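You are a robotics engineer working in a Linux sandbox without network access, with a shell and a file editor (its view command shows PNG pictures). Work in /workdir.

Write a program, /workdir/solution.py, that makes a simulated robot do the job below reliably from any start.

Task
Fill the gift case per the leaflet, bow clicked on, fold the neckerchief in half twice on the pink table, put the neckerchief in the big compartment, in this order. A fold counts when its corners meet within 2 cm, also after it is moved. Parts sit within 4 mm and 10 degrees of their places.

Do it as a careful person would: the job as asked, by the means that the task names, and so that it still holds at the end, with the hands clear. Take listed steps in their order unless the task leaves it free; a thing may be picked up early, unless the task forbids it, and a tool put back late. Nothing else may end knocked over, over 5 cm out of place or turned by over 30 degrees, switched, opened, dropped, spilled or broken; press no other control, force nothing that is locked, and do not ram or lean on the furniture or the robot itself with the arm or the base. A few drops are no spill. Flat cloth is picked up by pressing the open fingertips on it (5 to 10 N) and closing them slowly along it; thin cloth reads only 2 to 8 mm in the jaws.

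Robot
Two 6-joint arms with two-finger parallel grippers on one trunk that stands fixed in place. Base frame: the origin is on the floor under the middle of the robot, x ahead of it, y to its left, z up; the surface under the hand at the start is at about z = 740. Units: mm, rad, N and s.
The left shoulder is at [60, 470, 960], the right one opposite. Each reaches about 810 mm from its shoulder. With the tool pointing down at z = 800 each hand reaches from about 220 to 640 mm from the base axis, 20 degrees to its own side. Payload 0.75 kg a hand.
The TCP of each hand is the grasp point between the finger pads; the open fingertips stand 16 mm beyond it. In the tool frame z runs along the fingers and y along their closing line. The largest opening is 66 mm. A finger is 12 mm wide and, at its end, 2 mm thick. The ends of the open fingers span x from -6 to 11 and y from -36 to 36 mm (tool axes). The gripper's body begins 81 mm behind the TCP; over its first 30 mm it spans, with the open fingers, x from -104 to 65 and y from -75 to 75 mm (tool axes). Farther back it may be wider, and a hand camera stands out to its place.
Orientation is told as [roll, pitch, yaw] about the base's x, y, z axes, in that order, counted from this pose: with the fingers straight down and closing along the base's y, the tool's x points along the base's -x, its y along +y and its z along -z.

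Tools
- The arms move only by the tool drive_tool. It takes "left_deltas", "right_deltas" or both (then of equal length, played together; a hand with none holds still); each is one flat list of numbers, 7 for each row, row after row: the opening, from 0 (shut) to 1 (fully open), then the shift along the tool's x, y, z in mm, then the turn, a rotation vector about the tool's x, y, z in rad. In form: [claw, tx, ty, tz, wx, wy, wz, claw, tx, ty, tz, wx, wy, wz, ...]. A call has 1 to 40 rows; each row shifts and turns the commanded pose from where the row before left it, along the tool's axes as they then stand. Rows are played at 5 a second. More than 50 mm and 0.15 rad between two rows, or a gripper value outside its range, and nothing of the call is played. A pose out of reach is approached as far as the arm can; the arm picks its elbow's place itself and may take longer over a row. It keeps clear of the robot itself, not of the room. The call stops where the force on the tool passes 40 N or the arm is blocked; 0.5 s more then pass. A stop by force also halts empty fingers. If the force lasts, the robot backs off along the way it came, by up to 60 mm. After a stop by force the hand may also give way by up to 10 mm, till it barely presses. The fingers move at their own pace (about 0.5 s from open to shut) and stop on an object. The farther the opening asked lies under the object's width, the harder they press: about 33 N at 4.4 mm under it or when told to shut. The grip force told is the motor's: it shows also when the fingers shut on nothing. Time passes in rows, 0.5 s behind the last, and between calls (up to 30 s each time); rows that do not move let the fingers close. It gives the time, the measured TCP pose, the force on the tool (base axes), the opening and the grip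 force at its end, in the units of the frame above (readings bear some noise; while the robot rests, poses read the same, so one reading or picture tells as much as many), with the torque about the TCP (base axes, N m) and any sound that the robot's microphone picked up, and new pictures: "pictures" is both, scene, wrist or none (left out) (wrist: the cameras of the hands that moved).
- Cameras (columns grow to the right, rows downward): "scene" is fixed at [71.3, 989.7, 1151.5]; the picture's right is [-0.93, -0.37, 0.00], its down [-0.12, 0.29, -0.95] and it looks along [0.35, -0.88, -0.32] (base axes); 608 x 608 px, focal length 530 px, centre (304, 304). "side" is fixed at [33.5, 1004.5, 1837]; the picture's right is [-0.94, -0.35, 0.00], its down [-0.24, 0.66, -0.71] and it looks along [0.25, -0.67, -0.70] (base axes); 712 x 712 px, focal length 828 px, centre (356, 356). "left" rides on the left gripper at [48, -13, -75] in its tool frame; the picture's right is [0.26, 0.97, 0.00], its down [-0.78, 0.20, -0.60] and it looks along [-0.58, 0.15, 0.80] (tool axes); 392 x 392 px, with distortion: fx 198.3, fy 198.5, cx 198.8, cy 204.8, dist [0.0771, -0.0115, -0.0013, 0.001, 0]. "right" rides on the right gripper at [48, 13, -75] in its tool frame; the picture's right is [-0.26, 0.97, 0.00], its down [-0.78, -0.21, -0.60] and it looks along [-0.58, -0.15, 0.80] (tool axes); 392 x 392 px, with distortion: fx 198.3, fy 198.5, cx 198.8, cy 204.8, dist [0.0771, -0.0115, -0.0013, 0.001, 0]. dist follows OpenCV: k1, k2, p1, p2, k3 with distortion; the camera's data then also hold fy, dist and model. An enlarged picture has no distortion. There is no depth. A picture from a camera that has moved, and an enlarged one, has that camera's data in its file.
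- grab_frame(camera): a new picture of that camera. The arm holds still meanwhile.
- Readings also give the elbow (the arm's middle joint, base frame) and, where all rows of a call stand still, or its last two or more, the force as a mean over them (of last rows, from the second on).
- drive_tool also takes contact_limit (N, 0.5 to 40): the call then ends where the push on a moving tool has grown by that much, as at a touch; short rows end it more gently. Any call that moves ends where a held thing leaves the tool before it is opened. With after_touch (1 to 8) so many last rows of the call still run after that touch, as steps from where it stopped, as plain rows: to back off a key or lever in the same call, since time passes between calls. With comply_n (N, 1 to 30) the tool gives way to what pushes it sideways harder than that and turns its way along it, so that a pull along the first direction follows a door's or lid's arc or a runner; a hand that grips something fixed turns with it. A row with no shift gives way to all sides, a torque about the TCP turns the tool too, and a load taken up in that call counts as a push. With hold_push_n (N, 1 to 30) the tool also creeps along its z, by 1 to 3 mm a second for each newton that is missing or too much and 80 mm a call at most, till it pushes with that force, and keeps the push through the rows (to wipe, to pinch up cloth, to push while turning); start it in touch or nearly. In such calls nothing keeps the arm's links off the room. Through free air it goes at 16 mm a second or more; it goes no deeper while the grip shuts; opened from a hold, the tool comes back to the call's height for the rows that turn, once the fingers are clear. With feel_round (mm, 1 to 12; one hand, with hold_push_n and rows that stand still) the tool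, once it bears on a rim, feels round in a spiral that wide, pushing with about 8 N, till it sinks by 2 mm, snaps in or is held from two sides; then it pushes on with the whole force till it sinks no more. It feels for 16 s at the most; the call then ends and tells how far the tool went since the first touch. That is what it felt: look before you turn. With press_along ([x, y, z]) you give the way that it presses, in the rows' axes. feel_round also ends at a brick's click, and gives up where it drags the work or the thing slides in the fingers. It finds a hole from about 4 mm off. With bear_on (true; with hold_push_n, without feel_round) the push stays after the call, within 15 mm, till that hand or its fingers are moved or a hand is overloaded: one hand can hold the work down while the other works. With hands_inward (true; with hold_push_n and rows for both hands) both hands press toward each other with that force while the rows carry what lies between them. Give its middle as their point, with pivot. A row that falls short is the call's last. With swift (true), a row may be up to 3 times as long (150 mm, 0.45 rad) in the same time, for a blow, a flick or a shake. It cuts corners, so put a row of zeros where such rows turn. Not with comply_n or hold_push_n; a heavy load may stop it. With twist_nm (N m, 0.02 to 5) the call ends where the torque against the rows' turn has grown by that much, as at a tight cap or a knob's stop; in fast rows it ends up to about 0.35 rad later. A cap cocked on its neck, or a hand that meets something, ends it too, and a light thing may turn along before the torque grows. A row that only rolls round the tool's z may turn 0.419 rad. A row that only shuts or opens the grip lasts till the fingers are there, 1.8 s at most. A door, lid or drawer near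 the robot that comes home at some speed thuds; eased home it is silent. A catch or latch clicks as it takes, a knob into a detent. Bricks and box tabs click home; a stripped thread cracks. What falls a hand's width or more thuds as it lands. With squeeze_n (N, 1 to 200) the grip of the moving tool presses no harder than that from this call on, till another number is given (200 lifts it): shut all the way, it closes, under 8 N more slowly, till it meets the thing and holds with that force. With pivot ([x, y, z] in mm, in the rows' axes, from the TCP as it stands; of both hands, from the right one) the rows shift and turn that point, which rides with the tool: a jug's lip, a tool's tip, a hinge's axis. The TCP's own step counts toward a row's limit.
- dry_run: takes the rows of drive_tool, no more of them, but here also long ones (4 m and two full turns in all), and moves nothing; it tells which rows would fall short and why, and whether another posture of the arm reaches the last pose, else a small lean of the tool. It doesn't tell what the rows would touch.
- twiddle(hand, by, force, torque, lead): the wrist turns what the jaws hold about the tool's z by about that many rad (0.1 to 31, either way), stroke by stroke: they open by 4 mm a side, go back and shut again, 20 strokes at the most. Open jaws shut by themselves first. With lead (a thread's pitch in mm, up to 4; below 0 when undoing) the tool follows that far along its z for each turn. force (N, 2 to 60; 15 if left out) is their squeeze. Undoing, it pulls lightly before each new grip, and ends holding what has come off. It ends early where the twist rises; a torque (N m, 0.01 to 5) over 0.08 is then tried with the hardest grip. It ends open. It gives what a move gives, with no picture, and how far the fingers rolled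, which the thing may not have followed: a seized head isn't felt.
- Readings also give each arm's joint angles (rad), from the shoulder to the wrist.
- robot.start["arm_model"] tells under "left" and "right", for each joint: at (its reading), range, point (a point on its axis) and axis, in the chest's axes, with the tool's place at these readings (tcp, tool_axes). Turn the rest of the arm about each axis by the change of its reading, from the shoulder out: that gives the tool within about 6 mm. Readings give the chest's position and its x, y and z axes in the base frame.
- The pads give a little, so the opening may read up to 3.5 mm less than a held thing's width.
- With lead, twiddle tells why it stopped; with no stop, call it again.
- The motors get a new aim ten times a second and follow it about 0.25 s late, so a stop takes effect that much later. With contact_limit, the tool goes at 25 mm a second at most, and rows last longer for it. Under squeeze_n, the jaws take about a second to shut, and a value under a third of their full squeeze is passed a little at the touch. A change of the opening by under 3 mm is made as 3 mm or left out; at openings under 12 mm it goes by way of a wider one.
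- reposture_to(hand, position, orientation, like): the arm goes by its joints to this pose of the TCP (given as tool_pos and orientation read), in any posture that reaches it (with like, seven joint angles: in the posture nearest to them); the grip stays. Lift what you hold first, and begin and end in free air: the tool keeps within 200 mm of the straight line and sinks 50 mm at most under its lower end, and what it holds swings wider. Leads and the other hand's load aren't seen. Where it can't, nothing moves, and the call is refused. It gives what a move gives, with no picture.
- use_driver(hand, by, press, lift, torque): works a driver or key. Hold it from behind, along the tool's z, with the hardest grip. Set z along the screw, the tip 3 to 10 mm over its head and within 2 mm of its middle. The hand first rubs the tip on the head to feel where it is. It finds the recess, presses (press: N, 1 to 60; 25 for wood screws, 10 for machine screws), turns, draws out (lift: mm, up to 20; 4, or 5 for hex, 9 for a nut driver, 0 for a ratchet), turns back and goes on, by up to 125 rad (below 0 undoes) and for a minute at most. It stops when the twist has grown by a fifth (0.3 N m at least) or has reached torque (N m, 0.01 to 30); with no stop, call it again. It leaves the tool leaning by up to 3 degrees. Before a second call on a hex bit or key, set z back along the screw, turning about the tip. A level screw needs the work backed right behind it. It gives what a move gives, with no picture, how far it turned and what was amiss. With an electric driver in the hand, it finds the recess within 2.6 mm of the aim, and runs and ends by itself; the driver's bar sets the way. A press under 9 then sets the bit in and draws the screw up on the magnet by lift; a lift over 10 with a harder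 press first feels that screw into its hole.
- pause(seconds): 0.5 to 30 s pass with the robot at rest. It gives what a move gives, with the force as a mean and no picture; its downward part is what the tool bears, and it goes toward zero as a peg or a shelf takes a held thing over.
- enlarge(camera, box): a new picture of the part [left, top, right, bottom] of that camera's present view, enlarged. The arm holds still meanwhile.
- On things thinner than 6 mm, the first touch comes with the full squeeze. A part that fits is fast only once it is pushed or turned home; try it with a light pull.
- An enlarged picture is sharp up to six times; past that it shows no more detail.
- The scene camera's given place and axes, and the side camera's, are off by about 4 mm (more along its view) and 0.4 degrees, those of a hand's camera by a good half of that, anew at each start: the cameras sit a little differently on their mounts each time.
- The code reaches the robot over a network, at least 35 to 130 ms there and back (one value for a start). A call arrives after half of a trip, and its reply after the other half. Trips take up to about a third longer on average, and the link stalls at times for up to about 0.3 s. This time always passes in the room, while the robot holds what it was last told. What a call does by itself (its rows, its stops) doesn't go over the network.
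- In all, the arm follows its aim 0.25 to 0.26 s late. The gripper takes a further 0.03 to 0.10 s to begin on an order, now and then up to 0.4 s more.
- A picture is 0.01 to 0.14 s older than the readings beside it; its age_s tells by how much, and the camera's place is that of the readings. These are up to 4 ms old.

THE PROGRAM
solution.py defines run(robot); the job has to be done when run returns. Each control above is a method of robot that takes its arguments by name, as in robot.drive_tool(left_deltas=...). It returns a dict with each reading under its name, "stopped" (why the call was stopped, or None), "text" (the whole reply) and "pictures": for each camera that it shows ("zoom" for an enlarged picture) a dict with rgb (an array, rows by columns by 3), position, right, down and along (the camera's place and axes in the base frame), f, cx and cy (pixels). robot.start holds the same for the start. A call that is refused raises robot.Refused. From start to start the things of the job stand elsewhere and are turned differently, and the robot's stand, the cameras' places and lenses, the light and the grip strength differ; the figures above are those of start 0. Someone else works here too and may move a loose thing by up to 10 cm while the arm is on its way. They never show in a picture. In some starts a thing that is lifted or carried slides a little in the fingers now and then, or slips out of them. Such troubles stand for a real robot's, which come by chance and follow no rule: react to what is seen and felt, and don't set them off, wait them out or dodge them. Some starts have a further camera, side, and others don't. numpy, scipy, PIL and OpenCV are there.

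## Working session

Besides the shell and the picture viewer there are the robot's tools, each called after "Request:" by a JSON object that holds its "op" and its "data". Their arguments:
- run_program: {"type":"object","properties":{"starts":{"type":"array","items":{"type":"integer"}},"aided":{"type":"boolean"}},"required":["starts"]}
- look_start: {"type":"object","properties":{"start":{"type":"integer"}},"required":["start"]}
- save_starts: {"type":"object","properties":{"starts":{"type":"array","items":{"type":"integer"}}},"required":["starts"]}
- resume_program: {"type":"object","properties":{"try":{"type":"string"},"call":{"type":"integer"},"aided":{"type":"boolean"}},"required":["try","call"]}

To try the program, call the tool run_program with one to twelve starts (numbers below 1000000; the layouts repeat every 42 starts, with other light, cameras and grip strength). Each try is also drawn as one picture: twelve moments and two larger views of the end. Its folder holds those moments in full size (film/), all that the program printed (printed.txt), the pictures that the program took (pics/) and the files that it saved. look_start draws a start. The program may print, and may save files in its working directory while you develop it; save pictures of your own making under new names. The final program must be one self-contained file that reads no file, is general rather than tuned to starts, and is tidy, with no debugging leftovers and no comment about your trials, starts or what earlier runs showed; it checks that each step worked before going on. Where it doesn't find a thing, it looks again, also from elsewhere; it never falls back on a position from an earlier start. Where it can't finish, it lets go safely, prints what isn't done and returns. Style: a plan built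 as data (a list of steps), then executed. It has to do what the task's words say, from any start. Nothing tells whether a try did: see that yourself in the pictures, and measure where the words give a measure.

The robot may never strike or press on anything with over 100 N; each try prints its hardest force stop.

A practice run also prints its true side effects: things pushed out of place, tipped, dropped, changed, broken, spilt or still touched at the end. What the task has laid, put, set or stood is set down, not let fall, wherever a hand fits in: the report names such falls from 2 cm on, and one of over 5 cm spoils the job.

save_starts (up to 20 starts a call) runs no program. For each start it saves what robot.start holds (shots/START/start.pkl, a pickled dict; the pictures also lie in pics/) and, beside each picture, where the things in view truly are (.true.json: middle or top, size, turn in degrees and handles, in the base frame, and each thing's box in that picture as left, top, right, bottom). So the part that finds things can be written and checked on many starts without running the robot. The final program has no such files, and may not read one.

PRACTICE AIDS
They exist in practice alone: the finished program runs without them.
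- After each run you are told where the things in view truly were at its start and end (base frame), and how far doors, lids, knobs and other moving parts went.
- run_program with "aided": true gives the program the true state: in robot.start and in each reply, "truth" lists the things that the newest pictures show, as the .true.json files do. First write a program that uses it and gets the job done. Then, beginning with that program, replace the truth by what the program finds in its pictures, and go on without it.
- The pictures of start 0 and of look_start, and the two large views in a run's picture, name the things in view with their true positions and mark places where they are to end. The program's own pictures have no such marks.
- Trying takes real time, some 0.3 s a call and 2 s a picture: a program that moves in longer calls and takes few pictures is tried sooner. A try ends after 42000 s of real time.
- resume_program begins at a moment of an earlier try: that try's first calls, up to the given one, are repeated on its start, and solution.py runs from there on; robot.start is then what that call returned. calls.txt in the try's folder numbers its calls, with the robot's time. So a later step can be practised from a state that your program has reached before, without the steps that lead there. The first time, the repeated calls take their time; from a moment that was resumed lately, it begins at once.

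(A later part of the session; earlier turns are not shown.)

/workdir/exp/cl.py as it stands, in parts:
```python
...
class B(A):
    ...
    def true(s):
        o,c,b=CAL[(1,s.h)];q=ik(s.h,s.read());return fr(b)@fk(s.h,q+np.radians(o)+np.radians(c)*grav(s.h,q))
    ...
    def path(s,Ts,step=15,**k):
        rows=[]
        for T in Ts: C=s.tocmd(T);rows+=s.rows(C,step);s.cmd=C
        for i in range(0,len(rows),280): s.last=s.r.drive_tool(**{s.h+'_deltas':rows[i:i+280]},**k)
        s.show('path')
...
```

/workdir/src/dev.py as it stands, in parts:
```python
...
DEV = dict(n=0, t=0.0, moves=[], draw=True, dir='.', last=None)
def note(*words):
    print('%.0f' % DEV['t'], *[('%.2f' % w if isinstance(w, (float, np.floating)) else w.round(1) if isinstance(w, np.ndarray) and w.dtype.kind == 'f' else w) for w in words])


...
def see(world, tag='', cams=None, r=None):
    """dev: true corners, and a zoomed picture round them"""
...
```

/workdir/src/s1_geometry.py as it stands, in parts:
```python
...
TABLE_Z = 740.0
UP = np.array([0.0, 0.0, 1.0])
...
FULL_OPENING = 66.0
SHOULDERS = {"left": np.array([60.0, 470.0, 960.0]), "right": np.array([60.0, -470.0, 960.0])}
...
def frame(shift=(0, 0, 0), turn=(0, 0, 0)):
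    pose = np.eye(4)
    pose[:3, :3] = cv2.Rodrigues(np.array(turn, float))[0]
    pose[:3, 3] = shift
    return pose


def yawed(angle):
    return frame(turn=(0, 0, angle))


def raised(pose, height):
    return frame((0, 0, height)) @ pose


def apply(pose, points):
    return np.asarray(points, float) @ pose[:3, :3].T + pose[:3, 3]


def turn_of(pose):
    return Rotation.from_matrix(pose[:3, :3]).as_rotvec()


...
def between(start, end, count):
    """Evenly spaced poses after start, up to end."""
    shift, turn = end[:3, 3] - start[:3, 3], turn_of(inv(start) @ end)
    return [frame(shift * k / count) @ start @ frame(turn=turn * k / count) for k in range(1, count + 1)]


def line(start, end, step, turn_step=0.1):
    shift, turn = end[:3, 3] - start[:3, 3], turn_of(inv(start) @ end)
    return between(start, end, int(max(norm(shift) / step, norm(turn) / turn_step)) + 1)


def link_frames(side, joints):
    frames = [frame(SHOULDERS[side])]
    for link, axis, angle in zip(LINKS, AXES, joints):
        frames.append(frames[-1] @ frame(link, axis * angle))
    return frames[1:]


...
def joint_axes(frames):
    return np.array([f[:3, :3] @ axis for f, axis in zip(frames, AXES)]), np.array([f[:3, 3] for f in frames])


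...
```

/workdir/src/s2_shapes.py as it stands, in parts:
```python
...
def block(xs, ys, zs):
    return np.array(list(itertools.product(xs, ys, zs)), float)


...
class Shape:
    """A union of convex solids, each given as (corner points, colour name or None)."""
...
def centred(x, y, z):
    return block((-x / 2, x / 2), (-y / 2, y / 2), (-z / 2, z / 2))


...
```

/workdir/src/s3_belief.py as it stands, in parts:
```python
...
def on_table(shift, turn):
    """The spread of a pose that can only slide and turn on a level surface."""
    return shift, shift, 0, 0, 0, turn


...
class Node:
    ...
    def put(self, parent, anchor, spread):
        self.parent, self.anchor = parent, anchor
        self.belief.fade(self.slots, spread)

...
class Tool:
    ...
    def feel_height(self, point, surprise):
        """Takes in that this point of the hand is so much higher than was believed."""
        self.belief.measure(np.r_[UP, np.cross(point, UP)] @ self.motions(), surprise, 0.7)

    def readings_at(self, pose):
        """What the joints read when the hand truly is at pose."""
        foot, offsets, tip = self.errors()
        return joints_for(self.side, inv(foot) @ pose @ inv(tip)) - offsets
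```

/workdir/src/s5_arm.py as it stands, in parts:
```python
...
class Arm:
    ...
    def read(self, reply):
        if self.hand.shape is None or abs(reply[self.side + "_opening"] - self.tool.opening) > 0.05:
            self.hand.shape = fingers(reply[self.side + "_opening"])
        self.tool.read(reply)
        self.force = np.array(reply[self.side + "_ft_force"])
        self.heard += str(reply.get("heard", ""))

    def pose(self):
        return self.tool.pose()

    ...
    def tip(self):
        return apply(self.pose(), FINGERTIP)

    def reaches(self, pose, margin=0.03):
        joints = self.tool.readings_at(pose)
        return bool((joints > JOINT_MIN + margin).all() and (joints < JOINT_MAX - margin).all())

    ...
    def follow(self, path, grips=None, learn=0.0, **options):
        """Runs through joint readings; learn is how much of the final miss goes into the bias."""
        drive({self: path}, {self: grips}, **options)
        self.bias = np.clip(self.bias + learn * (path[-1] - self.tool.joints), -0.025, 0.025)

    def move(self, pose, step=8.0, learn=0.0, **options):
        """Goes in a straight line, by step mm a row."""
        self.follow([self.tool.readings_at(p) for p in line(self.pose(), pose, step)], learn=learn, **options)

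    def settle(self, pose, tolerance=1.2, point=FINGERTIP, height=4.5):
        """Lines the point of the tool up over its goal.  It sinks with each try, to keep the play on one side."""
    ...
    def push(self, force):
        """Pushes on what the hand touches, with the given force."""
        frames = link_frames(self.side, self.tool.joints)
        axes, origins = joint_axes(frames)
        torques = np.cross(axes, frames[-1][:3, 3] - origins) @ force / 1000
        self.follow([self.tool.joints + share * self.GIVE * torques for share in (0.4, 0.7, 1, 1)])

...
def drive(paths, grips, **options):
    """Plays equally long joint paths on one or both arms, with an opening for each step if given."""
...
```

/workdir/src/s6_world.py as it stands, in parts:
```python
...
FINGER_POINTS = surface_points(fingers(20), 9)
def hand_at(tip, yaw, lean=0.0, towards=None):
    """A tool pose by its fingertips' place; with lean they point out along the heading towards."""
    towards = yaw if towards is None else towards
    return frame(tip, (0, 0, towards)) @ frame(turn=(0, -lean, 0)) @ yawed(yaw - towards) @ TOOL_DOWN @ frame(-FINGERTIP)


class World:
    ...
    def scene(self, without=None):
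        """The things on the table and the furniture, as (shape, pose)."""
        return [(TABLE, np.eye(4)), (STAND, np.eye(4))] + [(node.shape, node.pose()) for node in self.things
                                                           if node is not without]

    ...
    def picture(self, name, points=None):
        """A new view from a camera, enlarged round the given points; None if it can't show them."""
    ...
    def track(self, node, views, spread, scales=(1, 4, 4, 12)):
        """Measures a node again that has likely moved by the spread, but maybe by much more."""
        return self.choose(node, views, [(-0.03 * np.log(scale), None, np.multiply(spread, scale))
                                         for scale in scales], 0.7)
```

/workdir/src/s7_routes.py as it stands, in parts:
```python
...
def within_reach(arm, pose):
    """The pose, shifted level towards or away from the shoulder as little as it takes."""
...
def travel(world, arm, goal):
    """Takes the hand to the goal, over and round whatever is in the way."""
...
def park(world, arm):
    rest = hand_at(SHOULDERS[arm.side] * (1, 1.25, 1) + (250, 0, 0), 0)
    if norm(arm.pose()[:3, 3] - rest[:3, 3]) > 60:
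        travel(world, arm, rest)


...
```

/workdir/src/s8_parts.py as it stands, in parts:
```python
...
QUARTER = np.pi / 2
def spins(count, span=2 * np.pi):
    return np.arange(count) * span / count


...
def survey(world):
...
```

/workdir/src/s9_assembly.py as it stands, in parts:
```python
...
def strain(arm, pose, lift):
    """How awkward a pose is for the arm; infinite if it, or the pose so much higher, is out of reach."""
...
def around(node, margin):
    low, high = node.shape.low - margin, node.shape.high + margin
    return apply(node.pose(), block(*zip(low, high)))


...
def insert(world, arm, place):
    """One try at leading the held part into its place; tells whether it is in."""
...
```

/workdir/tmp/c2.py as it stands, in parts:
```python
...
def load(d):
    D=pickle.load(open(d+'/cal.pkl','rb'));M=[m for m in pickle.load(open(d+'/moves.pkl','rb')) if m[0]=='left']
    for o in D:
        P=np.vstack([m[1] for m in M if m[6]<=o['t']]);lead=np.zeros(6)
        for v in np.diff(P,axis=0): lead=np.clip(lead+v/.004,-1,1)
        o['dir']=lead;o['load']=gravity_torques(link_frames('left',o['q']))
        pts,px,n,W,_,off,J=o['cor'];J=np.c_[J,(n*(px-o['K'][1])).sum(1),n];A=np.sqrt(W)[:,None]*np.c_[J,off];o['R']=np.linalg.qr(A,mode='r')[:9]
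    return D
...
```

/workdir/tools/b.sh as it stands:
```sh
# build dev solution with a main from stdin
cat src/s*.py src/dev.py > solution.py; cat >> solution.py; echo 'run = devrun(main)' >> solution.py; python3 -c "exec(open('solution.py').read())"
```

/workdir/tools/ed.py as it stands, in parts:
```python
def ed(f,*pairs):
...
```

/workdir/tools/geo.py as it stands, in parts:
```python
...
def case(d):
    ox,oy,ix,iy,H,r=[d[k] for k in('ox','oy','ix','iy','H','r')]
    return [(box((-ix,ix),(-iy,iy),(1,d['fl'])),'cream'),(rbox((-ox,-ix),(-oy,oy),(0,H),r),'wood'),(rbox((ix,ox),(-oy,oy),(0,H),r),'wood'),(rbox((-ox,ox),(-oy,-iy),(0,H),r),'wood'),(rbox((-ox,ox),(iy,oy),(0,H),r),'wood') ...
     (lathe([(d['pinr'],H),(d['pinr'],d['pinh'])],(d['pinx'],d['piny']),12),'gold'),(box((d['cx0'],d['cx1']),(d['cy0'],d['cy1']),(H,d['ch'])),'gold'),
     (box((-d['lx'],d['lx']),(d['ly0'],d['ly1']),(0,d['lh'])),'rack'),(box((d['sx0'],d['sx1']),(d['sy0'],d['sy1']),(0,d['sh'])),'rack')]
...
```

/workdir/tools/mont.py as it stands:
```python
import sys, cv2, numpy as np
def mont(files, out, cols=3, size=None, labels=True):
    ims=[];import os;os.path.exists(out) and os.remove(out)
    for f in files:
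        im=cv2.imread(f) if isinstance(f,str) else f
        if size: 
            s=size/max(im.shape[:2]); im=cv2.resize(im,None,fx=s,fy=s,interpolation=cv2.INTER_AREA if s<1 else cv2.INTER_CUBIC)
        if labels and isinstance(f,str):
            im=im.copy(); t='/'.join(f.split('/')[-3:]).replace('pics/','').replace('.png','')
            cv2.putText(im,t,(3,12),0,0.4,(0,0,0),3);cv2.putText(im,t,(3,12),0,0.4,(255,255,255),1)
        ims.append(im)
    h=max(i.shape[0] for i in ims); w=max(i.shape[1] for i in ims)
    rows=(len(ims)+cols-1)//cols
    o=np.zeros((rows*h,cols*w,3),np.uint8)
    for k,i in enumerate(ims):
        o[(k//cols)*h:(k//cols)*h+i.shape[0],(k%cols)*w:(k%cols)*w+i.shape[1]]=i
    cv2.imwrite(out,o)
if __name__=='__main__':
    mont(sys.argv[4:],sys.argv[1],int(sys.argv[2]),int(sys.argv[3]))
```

```bash
cd /workdir && python3 tools/mont.py tmp/m.png 4 400 runs/026_start1/c*.jpg runs/026_start13/c02*.jpg; cat runs/026_start1/out.txt | grep -E 'SEE|touch|pinched'; cat runs/026_start13/out.txt | grep -E 'SEE|touch|pinched|STOP'; tail -8 runs/026_start13/calls.txt | cut -c1-200
```

```text
51 SEE  [[257, -75, 0], [234, -414, 0], [573, -437, 0], [596, -98, 0]] 1.00 0.00 [66.0, 66.0] {}
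80 touch right [ 0.6 -0.1  1.3] [-5.7 -0.4  2.7] [-2.2 -0.9 11.6]
80 pinched right 1.80 [ 1.1 -0.7  1.5] [-0.9 -1.1  7.9]
80 SEE pinch [[282, -105, 0], [241, -374, 0], [567, -401, 0], [584, -118, 0]] 0.81 30.00 [66.0, 1.8] {}
92 SEE 1half [[325, -104, 0], [264, -362, 0], [553, -371, 0], [569, -150, 0]] 0.61 80.00 [66.0, 1.8] {}
94 SEE 1hang [[374, -162, 0], [316, -308, 0], [496, -267, 0], [485, -201, 0]] 0.21 161.00 [66.0, 1.8] {}
100 SEE 1laid [[376, -130, 1], [256, -288, 0], [460, -283, 3], [451, -253, 1]] 0.29 38.00 [66.0, 1.8] {}
105 SEE 1free [[380, -127, 2], [262, -286, 0], [468, -287, 2], [462, -248, 2]] 0.29 38.00 [66.0, 29.6] {}
114 touch right [0.8 0.8 1.5] [-3.2 -1.9 -1.1] [-1.3 -1.   8.1]
114 pinched right 2.30 [0.9 0.2 1.4] [-0.6 -0.8  8.5]
114 SEE pinch2 [[370, -151, 2], [267, -256, 0], [462, -281, 4], [436, -259, 2]] 0.21 48.00 [66.0, 2.3] {}
125 SEE 2half [[367, -190, 18], [271, -241, 33], [453, -240, 27], [425, -255, 49]] 0.15 117.00 [66.0, 2.3] {}
127 SEE 2hang [[367, -191, 98], [276, -240, 106], [421, -228, 71], [425, -257, 129]] 0.12 197.00 [66.0, 2.3] {}
132 SEE 2laid [[349, -294, 16], [275, -326, 0], [454, -362, 9], [431, -379, 21]] 0.16 56.00 [66.0, 2.3] {}
138 SEE 2free [[350, -295, 18], [274, -325, 0], [454, -368, 10], [432, -380, 19]] 0.17 44.00 [66.0, 30.4] {}
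49 SEE  [[224, 24, 0], [283, -311, 0], [618, -252, 0], [559, 83, 0]] 1.00 0.00 [65.9, 65.9] {}
83 touch left [ 1.1 -0.4  1.2] [  0.3 -13.    8.1] [ 3.5 -4.9 10.6]
86 touch right [4.1 3.4 3. ] [ 6.8 -8.6  1.7] [ 0.2  0.  15.2]
86 pinched left 1.70 [-1.8 -1.2  1.1] [-2.7  1.8  8.5]
86 pinched right 1.50 [2.9 4.3 3.2] [-0.5  0.2 11.1]
86 SEE pinch [[258, 30, 0], [320, -304, 0], [584, -253, 0], [510, 79, 0]] 0.81 5.00 [1.7, 1.5] {}
101 STOP stopped in row 4 (left hand): the held thing left the tool; the commanded pose is now the measured one ["left joints allow a turn about the tool's z of: [2.618, -3.316]", "right joints allow a turn about the tool's z of: [4.189, -1.745]", 'stopped in row 4 (left hand): the held thing left the tool; the commanded pose is now the measured one']
101 STOP stopped in row 4 (left hand): the held thing left the tool; the commanded pose is now the measured one ["left joints allow a turn about the tool's z of: [2.618, -3.316]", "right joints allow a turn about the tool's z of: [4.189, -1.745]", 'stopped in row 4 (left hand): the held thing left the tool; the commanded pose is now the measured one']
35 80.0 s drive_tool
36 81.4 s drive_tool
37 83.0 s drive_tool
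38 84.6 s drive_tool
39 86.2 s drive_tool
40 98.8 s drive_tool
41 98.9 s enlarge
42 100.8 s drive_tool
```

View /workdir/tmp/m.png

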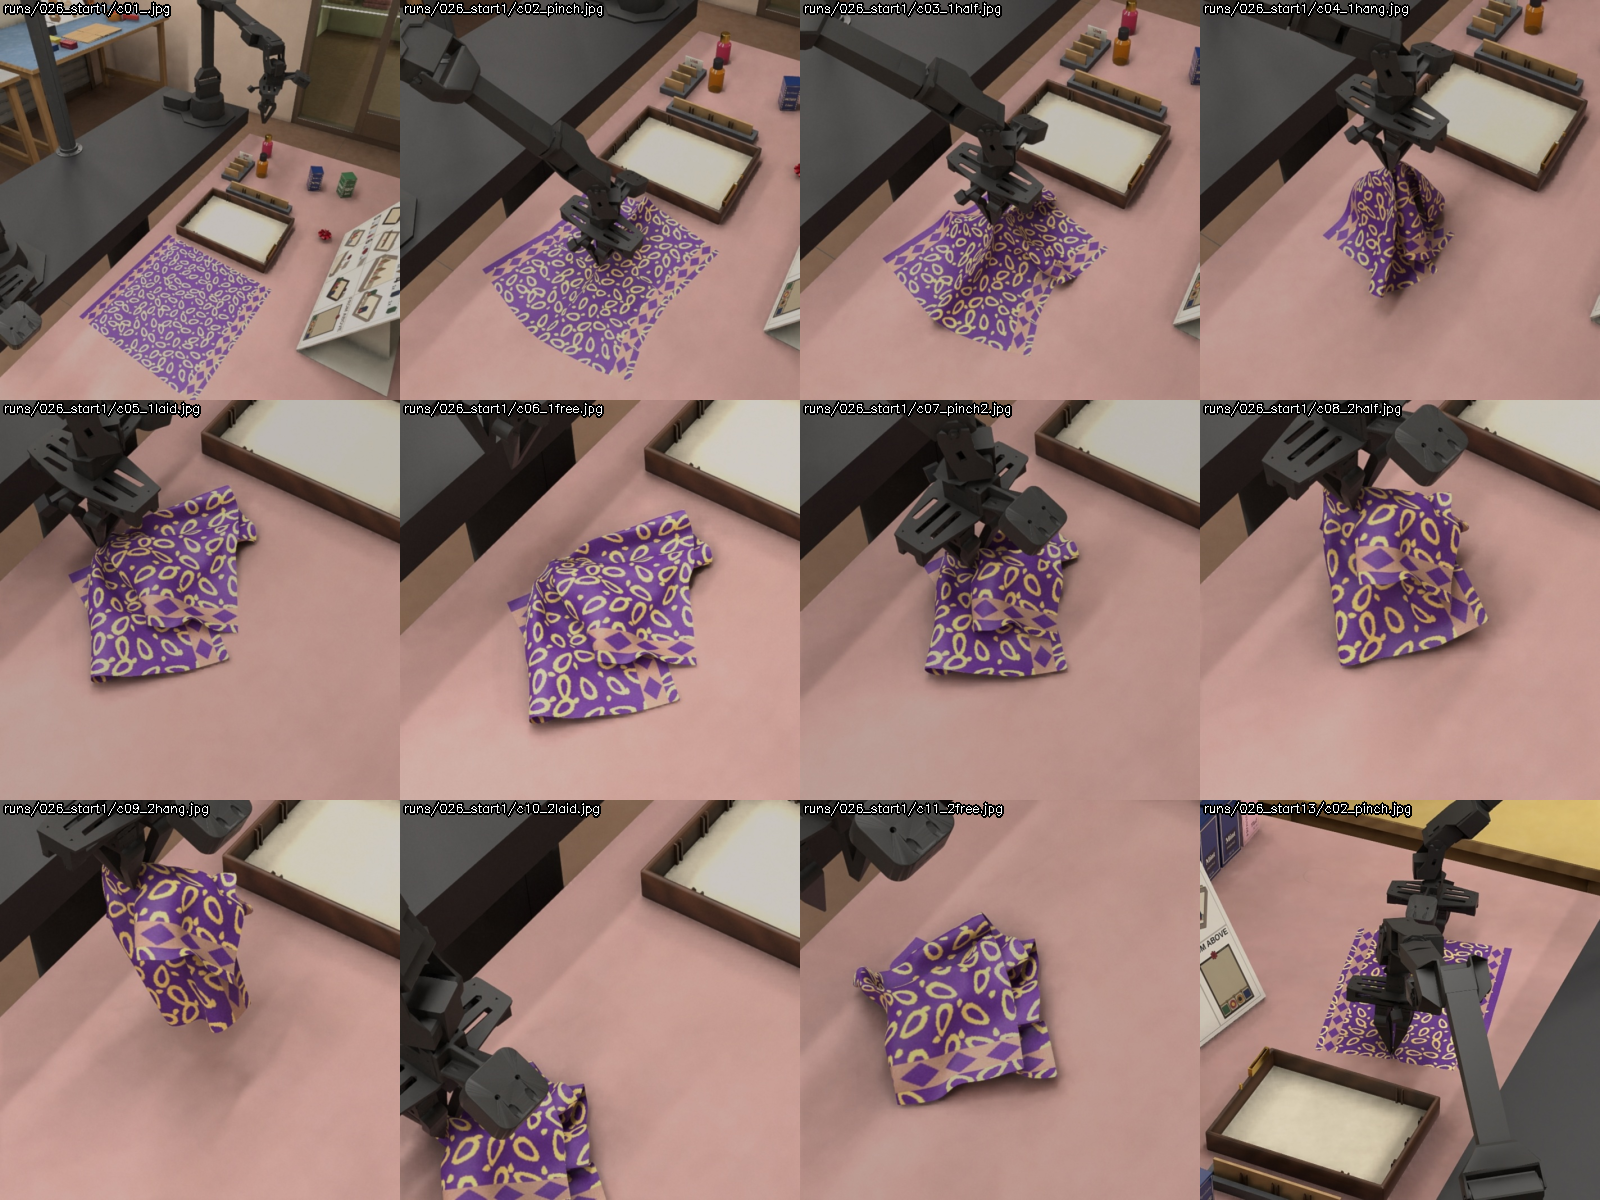

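View /workdir/start0/pics/000_side.png

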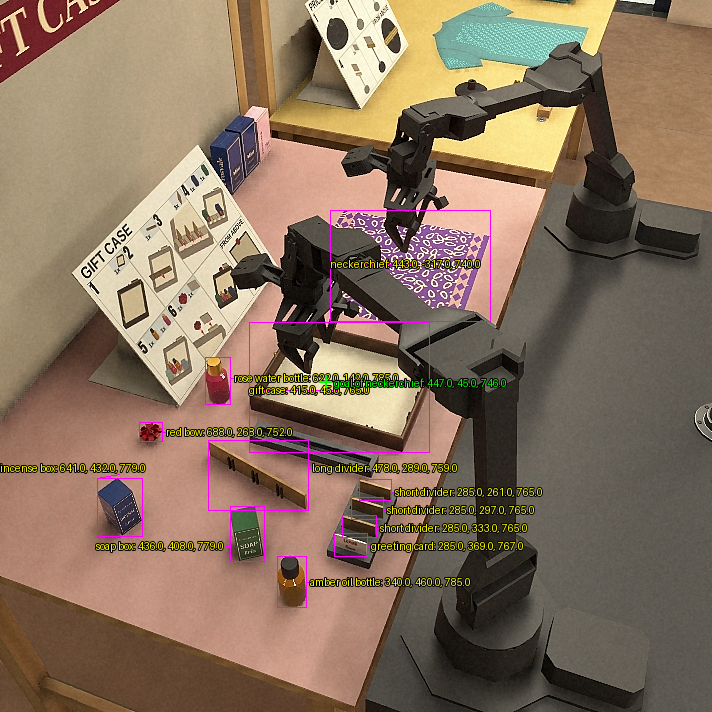

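```bash
cd /workdir && ls exp; grep -E 'SEE|touch|pinched' runs/024_start1/out.txt | cut -c1-200; tail -32 runs/024_start1/solution.py; ls runs/024_start1 | head -50 | tr '\n' ' '
```

```text
base.py
cl.py
kin.py
50 SEE all [[257, -75, 0], [234, -414, 0], [573, -437, 0], [596, -98, 0]] 1.00 0.00 [66.0, 66.0] {}
74 touch right [2.1 1.  1.4] [ 0.7 -2.  -2.6] [-2.3 -0.9 12.4]
81 touch right [-1.7 -0.9  1. ] [-2.3  5.  -1.6] [-2.6 -1.3 15.7]
81 SEE a [[257, -80, 0], [243, -420, 0], [562, -443, 0], [596, -104, 0]] 1.00 0.00 [66.0, 48.1] {}
81 SEE a [[255, -87, 0], [252, -425, 0], [553, -447, 0], [595, -109, 0]] 0.96 13.00 [66.0, 32.2] {}
81 SEE a [[256, -91, 0], [261, -429, 0], [543, -450, 0], [594, -114, 0]] 0.95 17.00 [66.0, 15.3] {}
81 SEE a [[256, -99, 0], [278, -437, 0], [534, -454, 0], [594, -119, 0]] 0.91 17.00 [66.0, 1.8] {}
92 SEE all [[260, -86, 0], [250, -425, 0], [531, -459, 0], [597, -125, 0]] 0.94 17.00 [66.0, 66.0] {}
100 touch right [2.4 0.2 1.2] [ 5.3 -0.1  0.8] [-0.5 -0.3  8.1]
100 SEE b [[260, -88, 0], [256, -427, 0], [531, -459, 0], [597, -125, 0]] 0.94 17.00 [66.0, 38.2] {}
100 SEE b [[259, -91, 0], [263, -430, 0], [532, -459, 0], [597, -125, 0]] 0.94 18.00 [66.0, 24.7] {}
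100 SEE b [[260, -93, 0], [269, -432, 0], [525, -460, 0], [597, -128, 0]] 0.93 19.00 [66.0, 12.0] {}
100 SEE b [[260, -96, 0], [276, -434, 0], [520, -462, 0], [597, -130, 0]] 0.90 19.00 [66.0, 1.6] {}
111 SEE all [[261, -85, 0], [251, -424, 0], [527, -460, 0], [597, -127, 0]] 0.93 17.00 [66.0, 50.4] {}
117 touch right [2.9 0.9 0.7] [-0.7 -2.4 -3.4] [-4.6 -0.2  9.3]
117 SEE c [[261, -86, 0], [255, -425, 0], [521, -461, 0], [597, -130, 0]] 0.93 17.00 [66.0, 49.4] {}
117 SEE c [[261, -86, 0], [254, -425, 0], [512, -463, 0], [597, -134, 0]] 0.91 19.00 [66.0, 31.2] {}
117 SEE c [[262, -86, 0], [253, -425, 0], [504, -466, 0], [597, -139, 0]] 0.90 20.00 [66.0, 15.1] {}
117 SEE c [[264, -91, 0], [258, -430, 0], [490, -472, 0], [598, -149, 0]] 0.89 23.00 [66.0, 1.8] {}
129 SEE all [[261, -101, 0], [272, -440, 0], [523, -467, 0], [598, -136, 0]] 0.90 24.00 [66.0, 66.0] {}
137 touch right [ 1.2 -0.3  1.2] [ 2.3  1.7 -1.1] [ 1.3 -0.7  9.9]
137 SEE d [[261, -103, 0], [281, -440, 0], [523, -467, 0], [598, -136, 0]] 0.90 23.00 [66.0, 47.3] {}
137 SEE d [[259, -107, 0], [289, -440, 0], [520, -471, 0], [595, -140, 0]] 0.88 23.00 [66.0, 33.8] {}
137 SEE d [[256, -113, 0], [299, -440, 0], [517, -475, 0], [593, -143, 0]] 0.87 22.00 [66.0, 16.4] {}
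137 SEE d [[251, -122, 0], [306, -433, 0], [510, -483, 0], [588, -152, 0]] 0.85 23.00 [66.0, 1.6] {}

def see(world, tag='', cams=None, r=None):
    """dev: true corners, and a zoomed picture round them"""
    c = DEV.get('corners')
    pts = None if c is None else np.r_[c + 60, c - 60, [a.tip() for a in world.arms.values() if norm(a.tip() - c.mean(0)) < 330] or c] if r is None else r
    for cam in cams or world.fixed_cameras[-1:]:
        v = world.picture(cam, pts)
        DEV['k'] = DEV.get('k', 0) + 1
        cv2.imwrite('c%02d_%s.jpg' % (DEV['k'], tag), np.clip(v.rgb[..., ::-1], 0, 255).astype(np.uint8))
    t = [t for t in DEV.get('truth') or [] if t['name'] == 'neckerchief']
    if t:
        t = t[0]
        c = DEV['corners'] = np.array(t['own_corners'], float)
        note('SEE', tag, (c - (0, 0, 740)).astype(int).tolist(), t.get('lies_open'), t['top_z'] - 740, [a.tool.opening for a in world.arms.values()], {k: v for k, v in t.items() if k not in ('name', 'centre', 'corners', 'top_z', 'own_corners', 'lies_open', 'box')})
        return c
def main(robot):
    world = World(robot); DEV['draw'] = False
    survey(world)
    L, R = world.arms['left'], world.arms['right']
    for tag, off, op, f in (('a', 0, 66, 4), ('b', 0, 50, 4), ('c', 14, 66, 4), ('d', -70, 66, 0)):
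        c = see(world, 'all'); m = c.mean(0); ey = unit(c[0] - c[1]); ex = unit(c[2] - c[1])
        p = (c[1] + c[2]) / 2 + 12 * ey + off * ex
        P = {R: crease_hand(world, R, p, ey)[1]}
        if tag == 'a': touch_down(world, P, op, f)
        touch_down(world, P, op, f)
        box = p + centred(80, 30, 30)
        def grips(gs, **k):
            R.read(robot.drive_tool(right_deltas=[v for g in gs for v in (g / 66, *[0] * 6)], **k)); R.grip = gs[-1]
        for gs in np.split(np.linspace(op, 0, 13)[1:], 4):
            grips(gs); see(world, tag, ['scene'], box)
        grips(np.linspace(0, op, 10)); R.move(raised(P[R], 60))
run = devrun(main)
c01_all.jpg c02_a.jpg c03_a.jpg c04_a.jpg c05_a.jpg c06_all.jpg c07_b.jpg c08_b.jpg c09_b.jpg c10_b.jpg c11_all.jpg c12_c.jpg c13_c.jpg c14_c.jpg c15_c.jpg c16_all.jpg c17_d.jpg c18_d.jpg c19_d.jpg c20_d.jpg calls.txt film film.png log.pkl moves.pkl out.txt pics printed.txt shots.pkl solution.py 
```

```bash
cd /workdir && python3 tools/mont.py tmp/m.png 3 450 runs/024_start1/c0[2-6]*.jpg runs/026_start13/c02*.jpg; ls runs/026_start13/film; python3 - <<'E'
import glob,json,numpy as np
for n in range(32):
    f=glob.glob('shots/%d/pics/*scene.true.json'%n) or glob.glob('shots/%d/*scene.true.json'%n)
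    t=json.load(open(f[0])); t=t if isinstance(t,list) else t.get('things',t)
    c=[x for x in t if x['name']=='neckerchief'][0]; k=[x for x in t if x['name']=='gift case'][0]
    import pickle
    s=pickle.load(open('shots/%d/start.pkl'%n,'rb'))
    oc=np.array(c['own_corners']); 
    print(n,k['centre'][:2],k['yaw'],oc.mean(0)[:2].round(),round(np.degrees(np.arctan2(*(oc[2]-oc[1])[1::-1]))),[np.round(s['pictures'][p]['position']).astype(int).tolist() for p in ('scene','side')])
E
```

```text
00_0s.png
01_6s.png
02_17s.png
03_23s.png
04_28s.png
05_42s.png
06_49s.png
07_66s.png
08_72s.png
09_79s.png
10_99s.png
11_101s.png
0 [415.0, 45.0] -90.0 [ 443. -317.] 3 [[71, 990, 1152], [34, 1004, 1837]]
1 [415.0, 45.0] -90.0 [ 415. -256.] -4 [[101, -1325, 1165], [756, -702, 1543]]
2 [415.0, 45.0] -90.0 [ 470. -294.] 10 [[36, 896, 1199], [-325, 1380, 1739]]
3 [415.0, 45.0] -90.0 [ 482. -276.] -3 [[97, -1289, 1418], [1115, -569, 1965]]
4 [415.0, 45.0] -90.0 [ 456. -313.] -3 [[-304, 1593, 1566], [-1075, -1252, 2171]]
5 [415.0, 45.0] -90.0 [ 432. -327.] -2 [[33, 1336, 1179], [855, 765, 1409]]
6 [415.0, 45.0] -90.0 [ 437. -290.] -17 [[-15, 1222, 1416], [116, 565, 1735]]
7 [415.0, 45.0] -90.0 [ 431. -298.] -5 [[138, -1314, 1345], [839, -518, 1688]]
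8 [415.0, 45.0] -90.0 [ 445. -333.] 6 [[-59, 1286, 1289], [-267, 1319, 1969]]
9 [415.0, 45.0] -90.0 [ 457. -299.] -14 [[-153, 1163, 1360], [-307, 1019, 2164]]
10 [415.0, -55.0] -90.0 [ 455. -396.] 5 [[-6, -1013, 1253], [-263, 1261, 1926]]
11 [415.0, 45.0] -90.0 [ 414. -343.] -17 [[142, -1036, 1128], [1029, -521, 1560]]
12 [415.0, 45.0] -90.0 [ 463. -318.] -6 [[-191, 1252, 1264], [1010, -358, 1663]]
13 [415.0, 245.0] -90.0 [ 421. -114.] 10 [[55, 1095, 1219], [-347, 1792, 2325]]
14 [415.0, 45.0] -90.0 [ 394. -317.] -3 [[-34, 993, 1161], [-201, -571, 2049]]
15 [415.0, 45.0] -90.0 [ 421. -315.] 1 [[46, -914, 1292], [-390, -1071, 2130]]
16 [415.0, 45.0] -90.0 [ 410. -336.] 1 [[33, 903, 1320], [145, 935, 1912]]
17 [415.0, 45.0] -90.0 [ 466. -291.] 6 [[77, 1002, 1178], [899, 234, 1764]]
18 [415.0, 45.0] -90.0 [ 404. -292.] -9 [[-437, 1471, 1611], [-569, -825, 2181]]
19 [415.0, 45.0] -90.0 [ 397. -314.] 3 [[79, -986, 1190], [757, 811, 1560]]
20 [415.0, 45.0] -90.0 [ 440. -288.] 19 [[17, -1265, 1421], [991, -443, 1625]]
21 [415.0, 95.0] -90.0 [ 376. -246.] 0 [[156, -959, 1193], [221, -1526, 1801]]
22 [415.0, 45.0] -90.0 [ 386. -344.] -1 [[183, -1034, 1162], [841, -508, 1713]]
23 [415.0, 45.0] -90.0 [ 404. -264.] 3 [[306, -979, 1271], [47, 771, 1559]]
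24 [415.0, 45.0] -90.0 [ 447. -300.] 19 [[-291, 1629, 1370], [-2, -894, 1894]]
25 [415.0, 45.0] -90.0 [ 414. -252.] -2 [[-257, 1638, 1438], [824, -676, 1426]]
26 [415.0, 45.0] -90.0 [ 417. -299.] 1 [[116, -951, 1154], [-130, 1855, 2057]]
27 [415.0, 45.0] -90.0 [ 431. -319.] 14 [[-395, 1533, 1328], [219, -726, 1621]]
28 [415.0, 45.0] -90.0 [ 431. -297.] 6 [[113, 1666, 1377], [402, 840, 1445]]
29 [415.0, 45.0] -90.0 [ 398. -297.] -9 [[-369, 1598, 1287], [153, -806, 1488]]
30 [415.0, 45.0] -90.0 [ 434. -299.] 22 [[15, 1217, 1405], [-254, 1898, 1967]]
31 [415.0, 45.0] -90.0 [ 441. -331.] -19 [[101, 1361, 1184], [-546, -888, 2146]]
```

View /workdir/tmp/m.png

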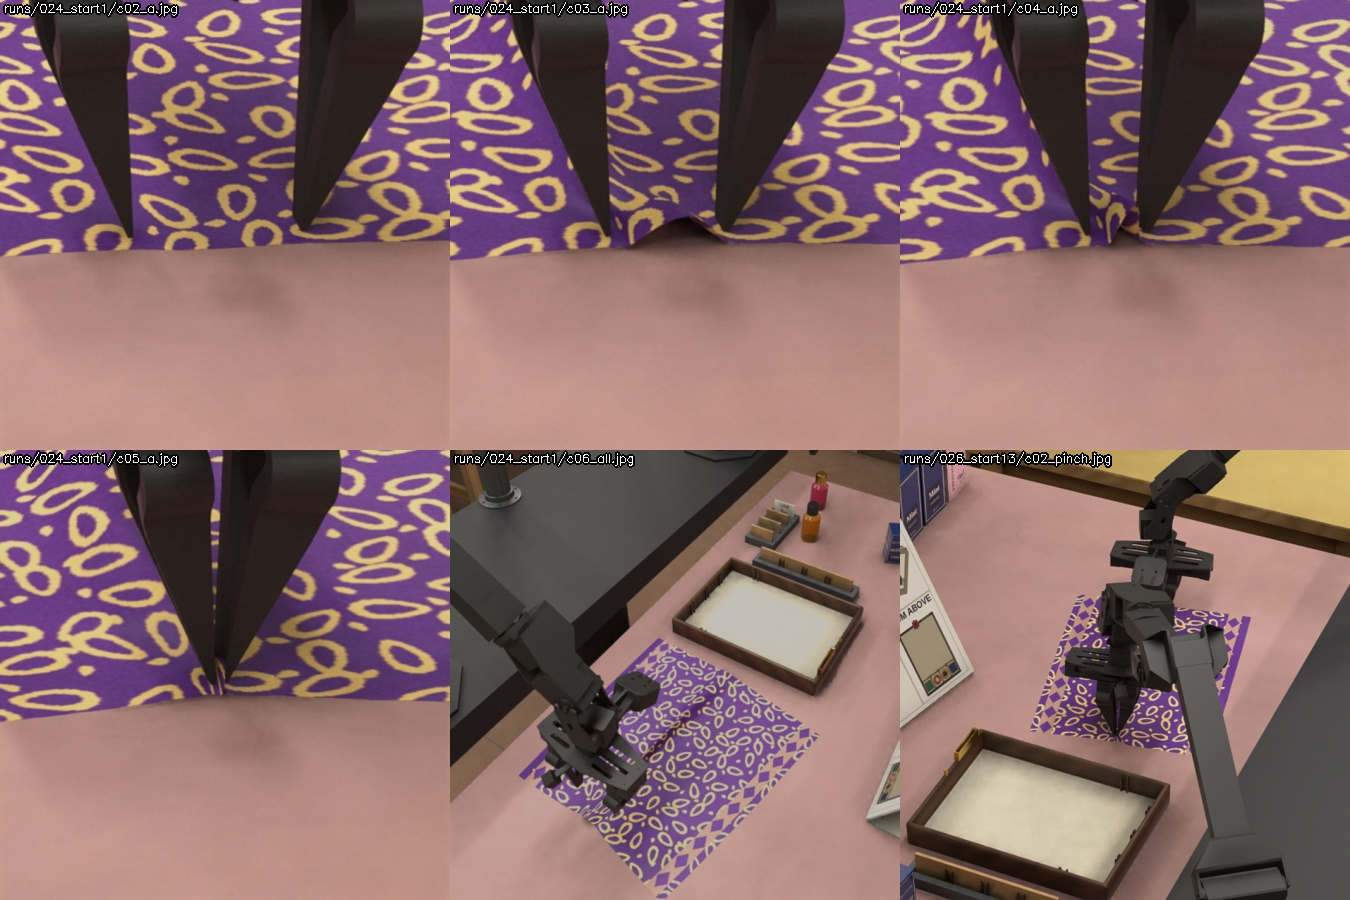

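```bash
cd /workdir && python3 tools/mont.py tmp/m.png 2 712 runs/026_start1/c0[2346]*.jpg
```

```text
(no output)
```

View /workdir/tmp/m.png

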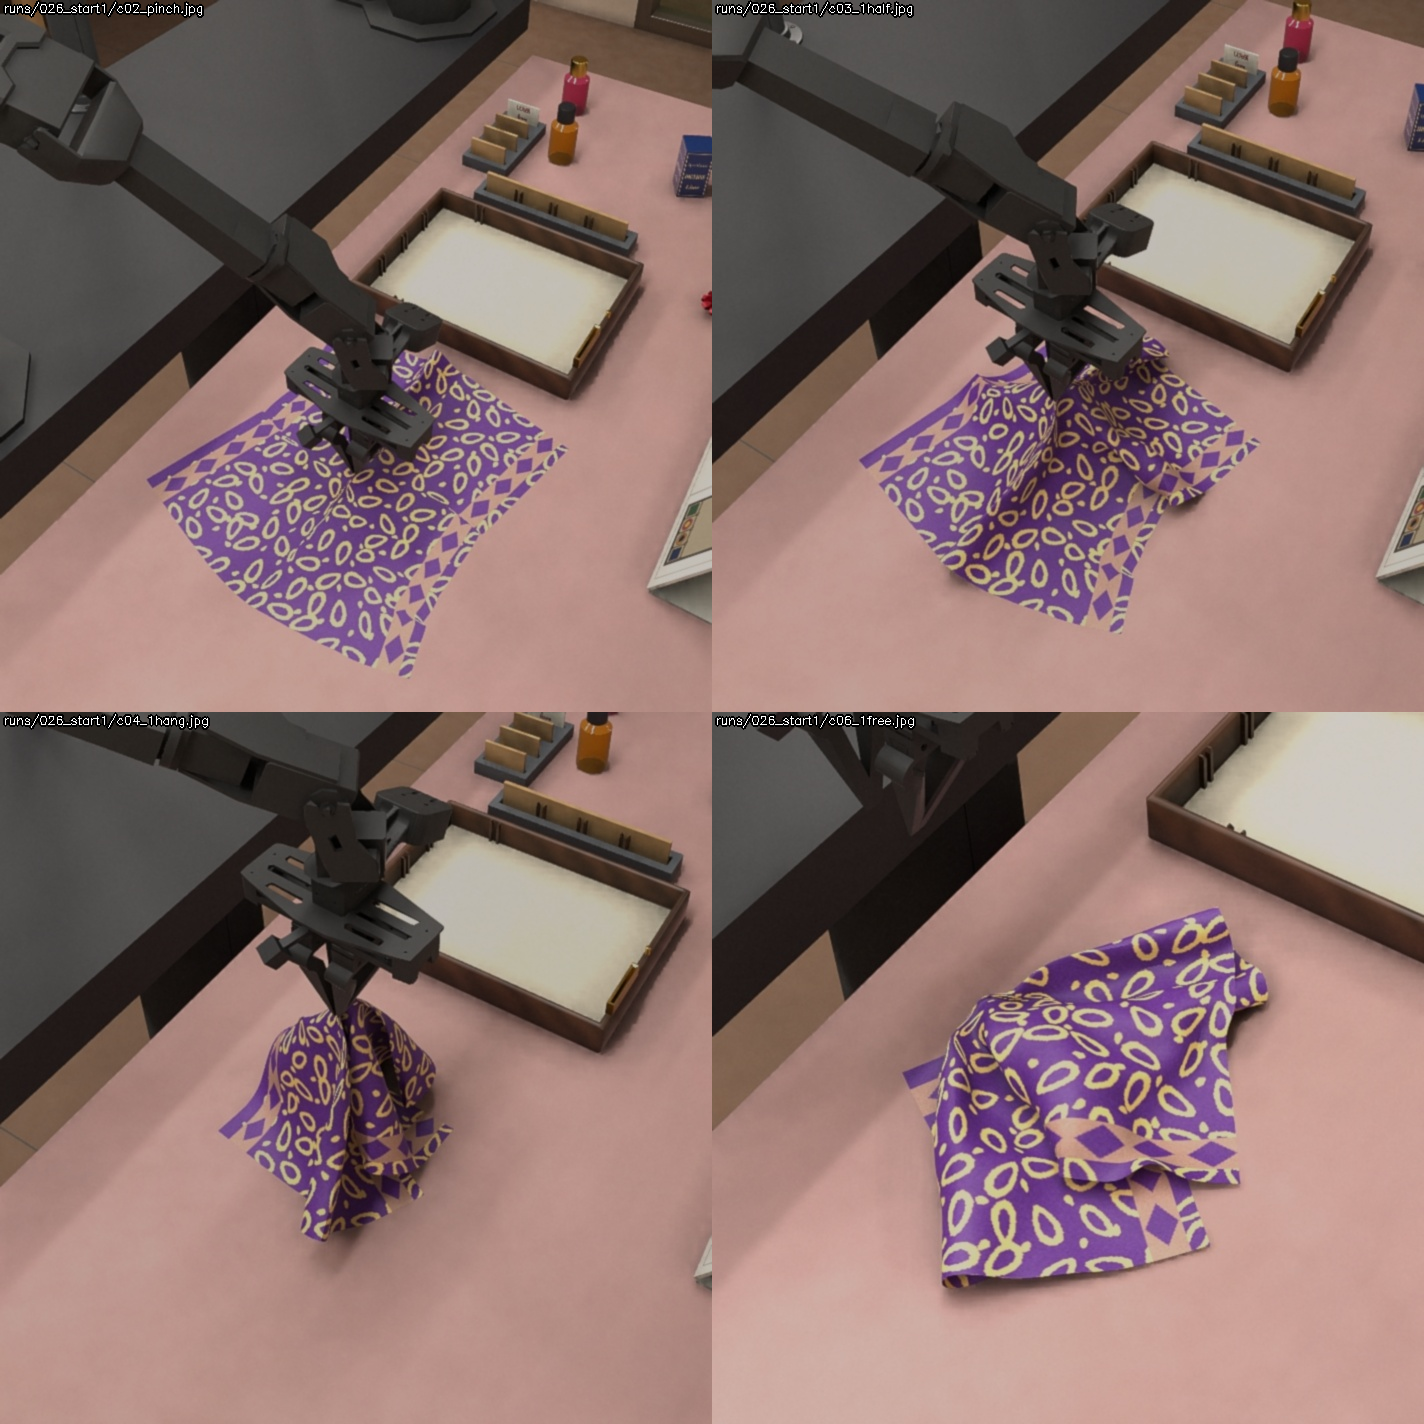

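```bash
cd /workdir && cat tools/ed.py && python3 - <<'E'
import sys; sys.path.insert(0,'tools')
from ed import ed
ed('s5', ('    def push(self, force):','    def set_grip'), '''    def push(self, force, path=None):
        """Pushes on what the hand touches with the given force, and keeps that up along the poses of a path."""
        def bent(joints, share=1.0):
            frames = link_frames(self.side, joints)
            axes, origins = joint_axes(frames)
            return joints + share * self.GIVE * np.cross(axes, frames[-1][:3, 3] - origins) @ force / 1000

        if path is None:
            self.follow([bent(self.tool.joints, share) for share in (0.4, 0.7, 1, 1)])
        else:
            self.follow([bent(self.tool.readings_at(pose)) for pose in path])

''')
ed('s2', 'CLOTH = Shape([(block((-170, 170), (-170, 170), (0, 1.1)), "purple")])\n',
 '''CLOTH, HALF_CLOTH, QUARTER_CLOTH = (Shape([(block((-x, x), (-y, y), (0, z)), "purple")])
                                    for x, y, z in ((170, 170, 1.1), (170, 85, 2.2), (85, 85, 4.4)))
''')
E
grep -n "def set_grip" src/s5_arm.py
cat > src/sa_cloth.py <<'E'


# ---------------------------------------------------------------------------------------------
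# Handling cloth.  The next crease always runs along the y axis of the cloth's frame.
# ---------------------------------------------------------------------------------------------

def on_top(pose, height=0.0):
    """The tool pose with its lowest fingertip so high over the table."""
    return raised(pose, TABLE_Z + height - apply(pose, FINGER_POINTS)[:, 2].min())


def crease_hand(arm, reach, lean):
    """In the cloth's frame: the hand that closes across the crease, so far out on its own side."""
    side = np.sign(SHOULDERS[arm.side][1])
    return raised(on_top(hand_at((0, side * reach, 0), -side * QUARTER, lean)), -TABLE_Z)


def glide(goals, step=12.0):
    """Moves the hands together, in straight lines, to their goals."""
    count = max(len(line(arm.pose(), goal, step)) for arm, goal in goals.items())
    drive({arm: [arm.tool.readings_at(p) for p in between(arm.pose(), goal, count)] for arm, goal in goals.items()}, {})


def press_on(arm, pose, force):
    arm.settle(raised(pose, 6), 1.5)
    arm.move(raised(pose, -0.5), step=3)
    arm.push(-force * UP)
    arm.tool.feel_height(arm.tip(), (on_top(arm.pose(), 0.7) - arm.pose())[2, 3])
    note("touch", arm.side, (arm.pose() - pose)[:3, 3], turn_of(inv(pose) @ arm.pose()) * 1e3, arm.force)  # DEV


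def slide(world, cloth, goal, force=2.0):
    """Moves the cloth over the table, with the open fingertips pressed on its middle."""
    arm, start = world.arms["right"], cloth.pose()
    hands = [raised(on_top(hand_at((0, 0, 0), yaw)), -TABLE_Z) for yaw in spins(8)]
    hand = min(hands, key=lambda hand: strain(arm, start @ hand, 30) + strain(arm, goal @ hand, 30))
    arm.grip = FULL_OPENING
    travel(world, arm, raised(start @ hand, 30))
    press_on(arm, start @ hand, force)
    arm.push(-force * UP, [pose @ hand for pose in line(start, goal, 6, 0.05)])
    note("slid", (arm.pose() - goal @ hand)[:3, 3], turn_of(inv(goal @ hand) @ arm.pose()) * 1e3, arm.force)  # DEV
    arm.move(raised(arm.pose(), 30))
    cloth.put(None, goal, on_table(6, 0.08))
E
cat > tmp/main2.py <<'E'
def variant():
    for k in range(99):
        try:
            os.mkdir('/workdir/tmp/var/%d' % k); return k
        except FileExistsError: pass

def grips(world, arms, gs, **k):
    r = world.robot.drive_tool(**{a.side + '_deltas': [v for g in gs for v in (g / 66, *[0] * 6)] for a in arms}, **k)
    for a in arms: a.read(r); a.grip = gs[-1]

def fold(world, cloth, v, tag):
    L, R = world.arms['left'], world.arms['right']
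    half = cloth.shape.high[1]
    goal = frame((390, min(world.case.pose()[1, 3] - 107 - 15, 20) - half, 740))
    k = min(spins(4 if half > 100 else 2), key=lambda a: abs(turn_of(cloth.pose() @ yawed(a))[2]))
    cloth.anchor = cloth.anchor @ yawed(k)
    slide(world, cloth, goal)
    inset = 12
    H = {}
    for a in (R, L):
        lean = next(l for l in np.radians(np.arange(15 if half > 100 else 28, 60, 2)) if all(a.reaches(goal @ frame(s) @ crease_hand(a, half - inset, l), 0.06) for s in ((5, 0, 0), (0, 0, 60), (-40, 0, 165))))
        H[a] = crease_hand(a, half - inset, lean); a.grip = 66
        note('lean', a.side, np.degrees(lean))
        travel(world, a, within_reach(a, raised(goal @ H[a], 90)))
    views = [world.picture(n) for n in ('left', 'right')] + [world.picture(n, around(cloth, 30)) for n in world.fixed_cameras]
    note('track', world.track(cloth, [x for x in views if x], on_table(2, 0.01)), (inv(goal) @ cloth.pose())[:2, 3], np.degrees(turn_of(cloth.pose())[2]))
    see(world, tag + 'slid')
    B = cloth.pose()
    op = 48 if v == 3 else 66
    for a in H:
        a.grip = op; a.move(raised(B @ H[a], 25), step=15); press_on(a, B @ H[a], 0.5 if v == 4 else 3)
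    box = apply(B, centred(80, 30, 30) - (0, half - inset, 0))
    close = lambda a, b: np.linspace(a, b, int(abs(a - b) / 3.3) + 1)[1:]
    if v == 1:
        grips(world, [R], close(op, 0), squeeze_n=200); see(world, tag + 'one', ['right']); grips(world, [L], close(op, 0), squeeze_n=200)
    elif v == 2:
        grips(world, H, close(op, 30), squeeze_n=200); see(world, tag + 'one', ['right']); grips(world, H, close(30, 60)); grips(world, H, close(60, 0))
    elif v == 5:
        for gs in np.split(np.linspace(op, 0, 13)[1:], 4):
            grips(world, H, gs, squeeze_n=200); see(world, tag + 'part', ['right'])
    else:
        grips(world, H, close(op, 0), squeeze_n=200)
    see(world, tag + 'pinch', ['right', 'left'])
    sh = lambda *s: glide({a: B @ frame(s) @ h for a, h in H.items()})
    sh(0, 0, 60); sh(-40, 0, 160); sh(-130, 0, 160); see(world, tag + 'hang')
    sh(-120, 0, 135); sh(20, 0, 12); see(world, tag + 'laid')
    grips(world, H, [10, 20, 20])
    sh(35, 0, 20)
    glide({a: within_reach(a, raised(a.pose(), 110)) for a in H})
    c = see(world, tag + 'free')
    note('GAPS', [int(norm(c[i] - c[j])) for i, j in itertools.combinations(range(4), 2)])
    cloth.shape = HALF_CLOTH if half > 100 else QUARTER_CLOTH
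    cloth.put(None, B @ frame((-35, 0, 0), (0, 0, QUARTER)), on_table(10, 0.05))
    views = [world.picture(n) for n in ('left', 'right')] + [world.picture(n, around(cloth, 30)) for n in world.fixed_cameras]
    note('track', world.track(cloth, [x for x in views if x], on_table(2, 0.01)), (inv(B) @ cloth.pose())[:2, 3], np.degrees(turn_of(cloth.pose())[2]))
    park(world, L)

def main(robot):
    v = variant(); note('VARIANT', v)
    world = World(robot); DEV['draw'] = False
    survey(world)
    cloth = next(n for n in world.things if n.name == 'neckerchief')
    see(world)
    fold(world, cloth, v, '1'); fold(world, cloth, v, '2')
E
sed -i 's#^cat src#rm -rf tmp/var; mkdir tmp/var; cat src#' tools/b.sh; sh tools/b.sh < tmp/main2.py
```

```text
def ed(f,*pairs):
    import glob
    f=glob.glob(f'src/{f}*')[0];s=open(f).read()
    for a,b in zip(pairs[::2],pairs[1::2]):
        if isinstance(a,tuple):
            assert s.count(a[0])==1,(s.count(a[0]),a[0]);i=s.index(a[0]);j=s.index(a[1],i+1) if a[1] else len(s);s=s[:i]+b+s[j:]
        else:
            assert s.count(a)==1,(s.count(a),a);s=s.replace(a,b)
    open(f,'w').write(s)
91:    def set_grip(self, opening, **options):
```

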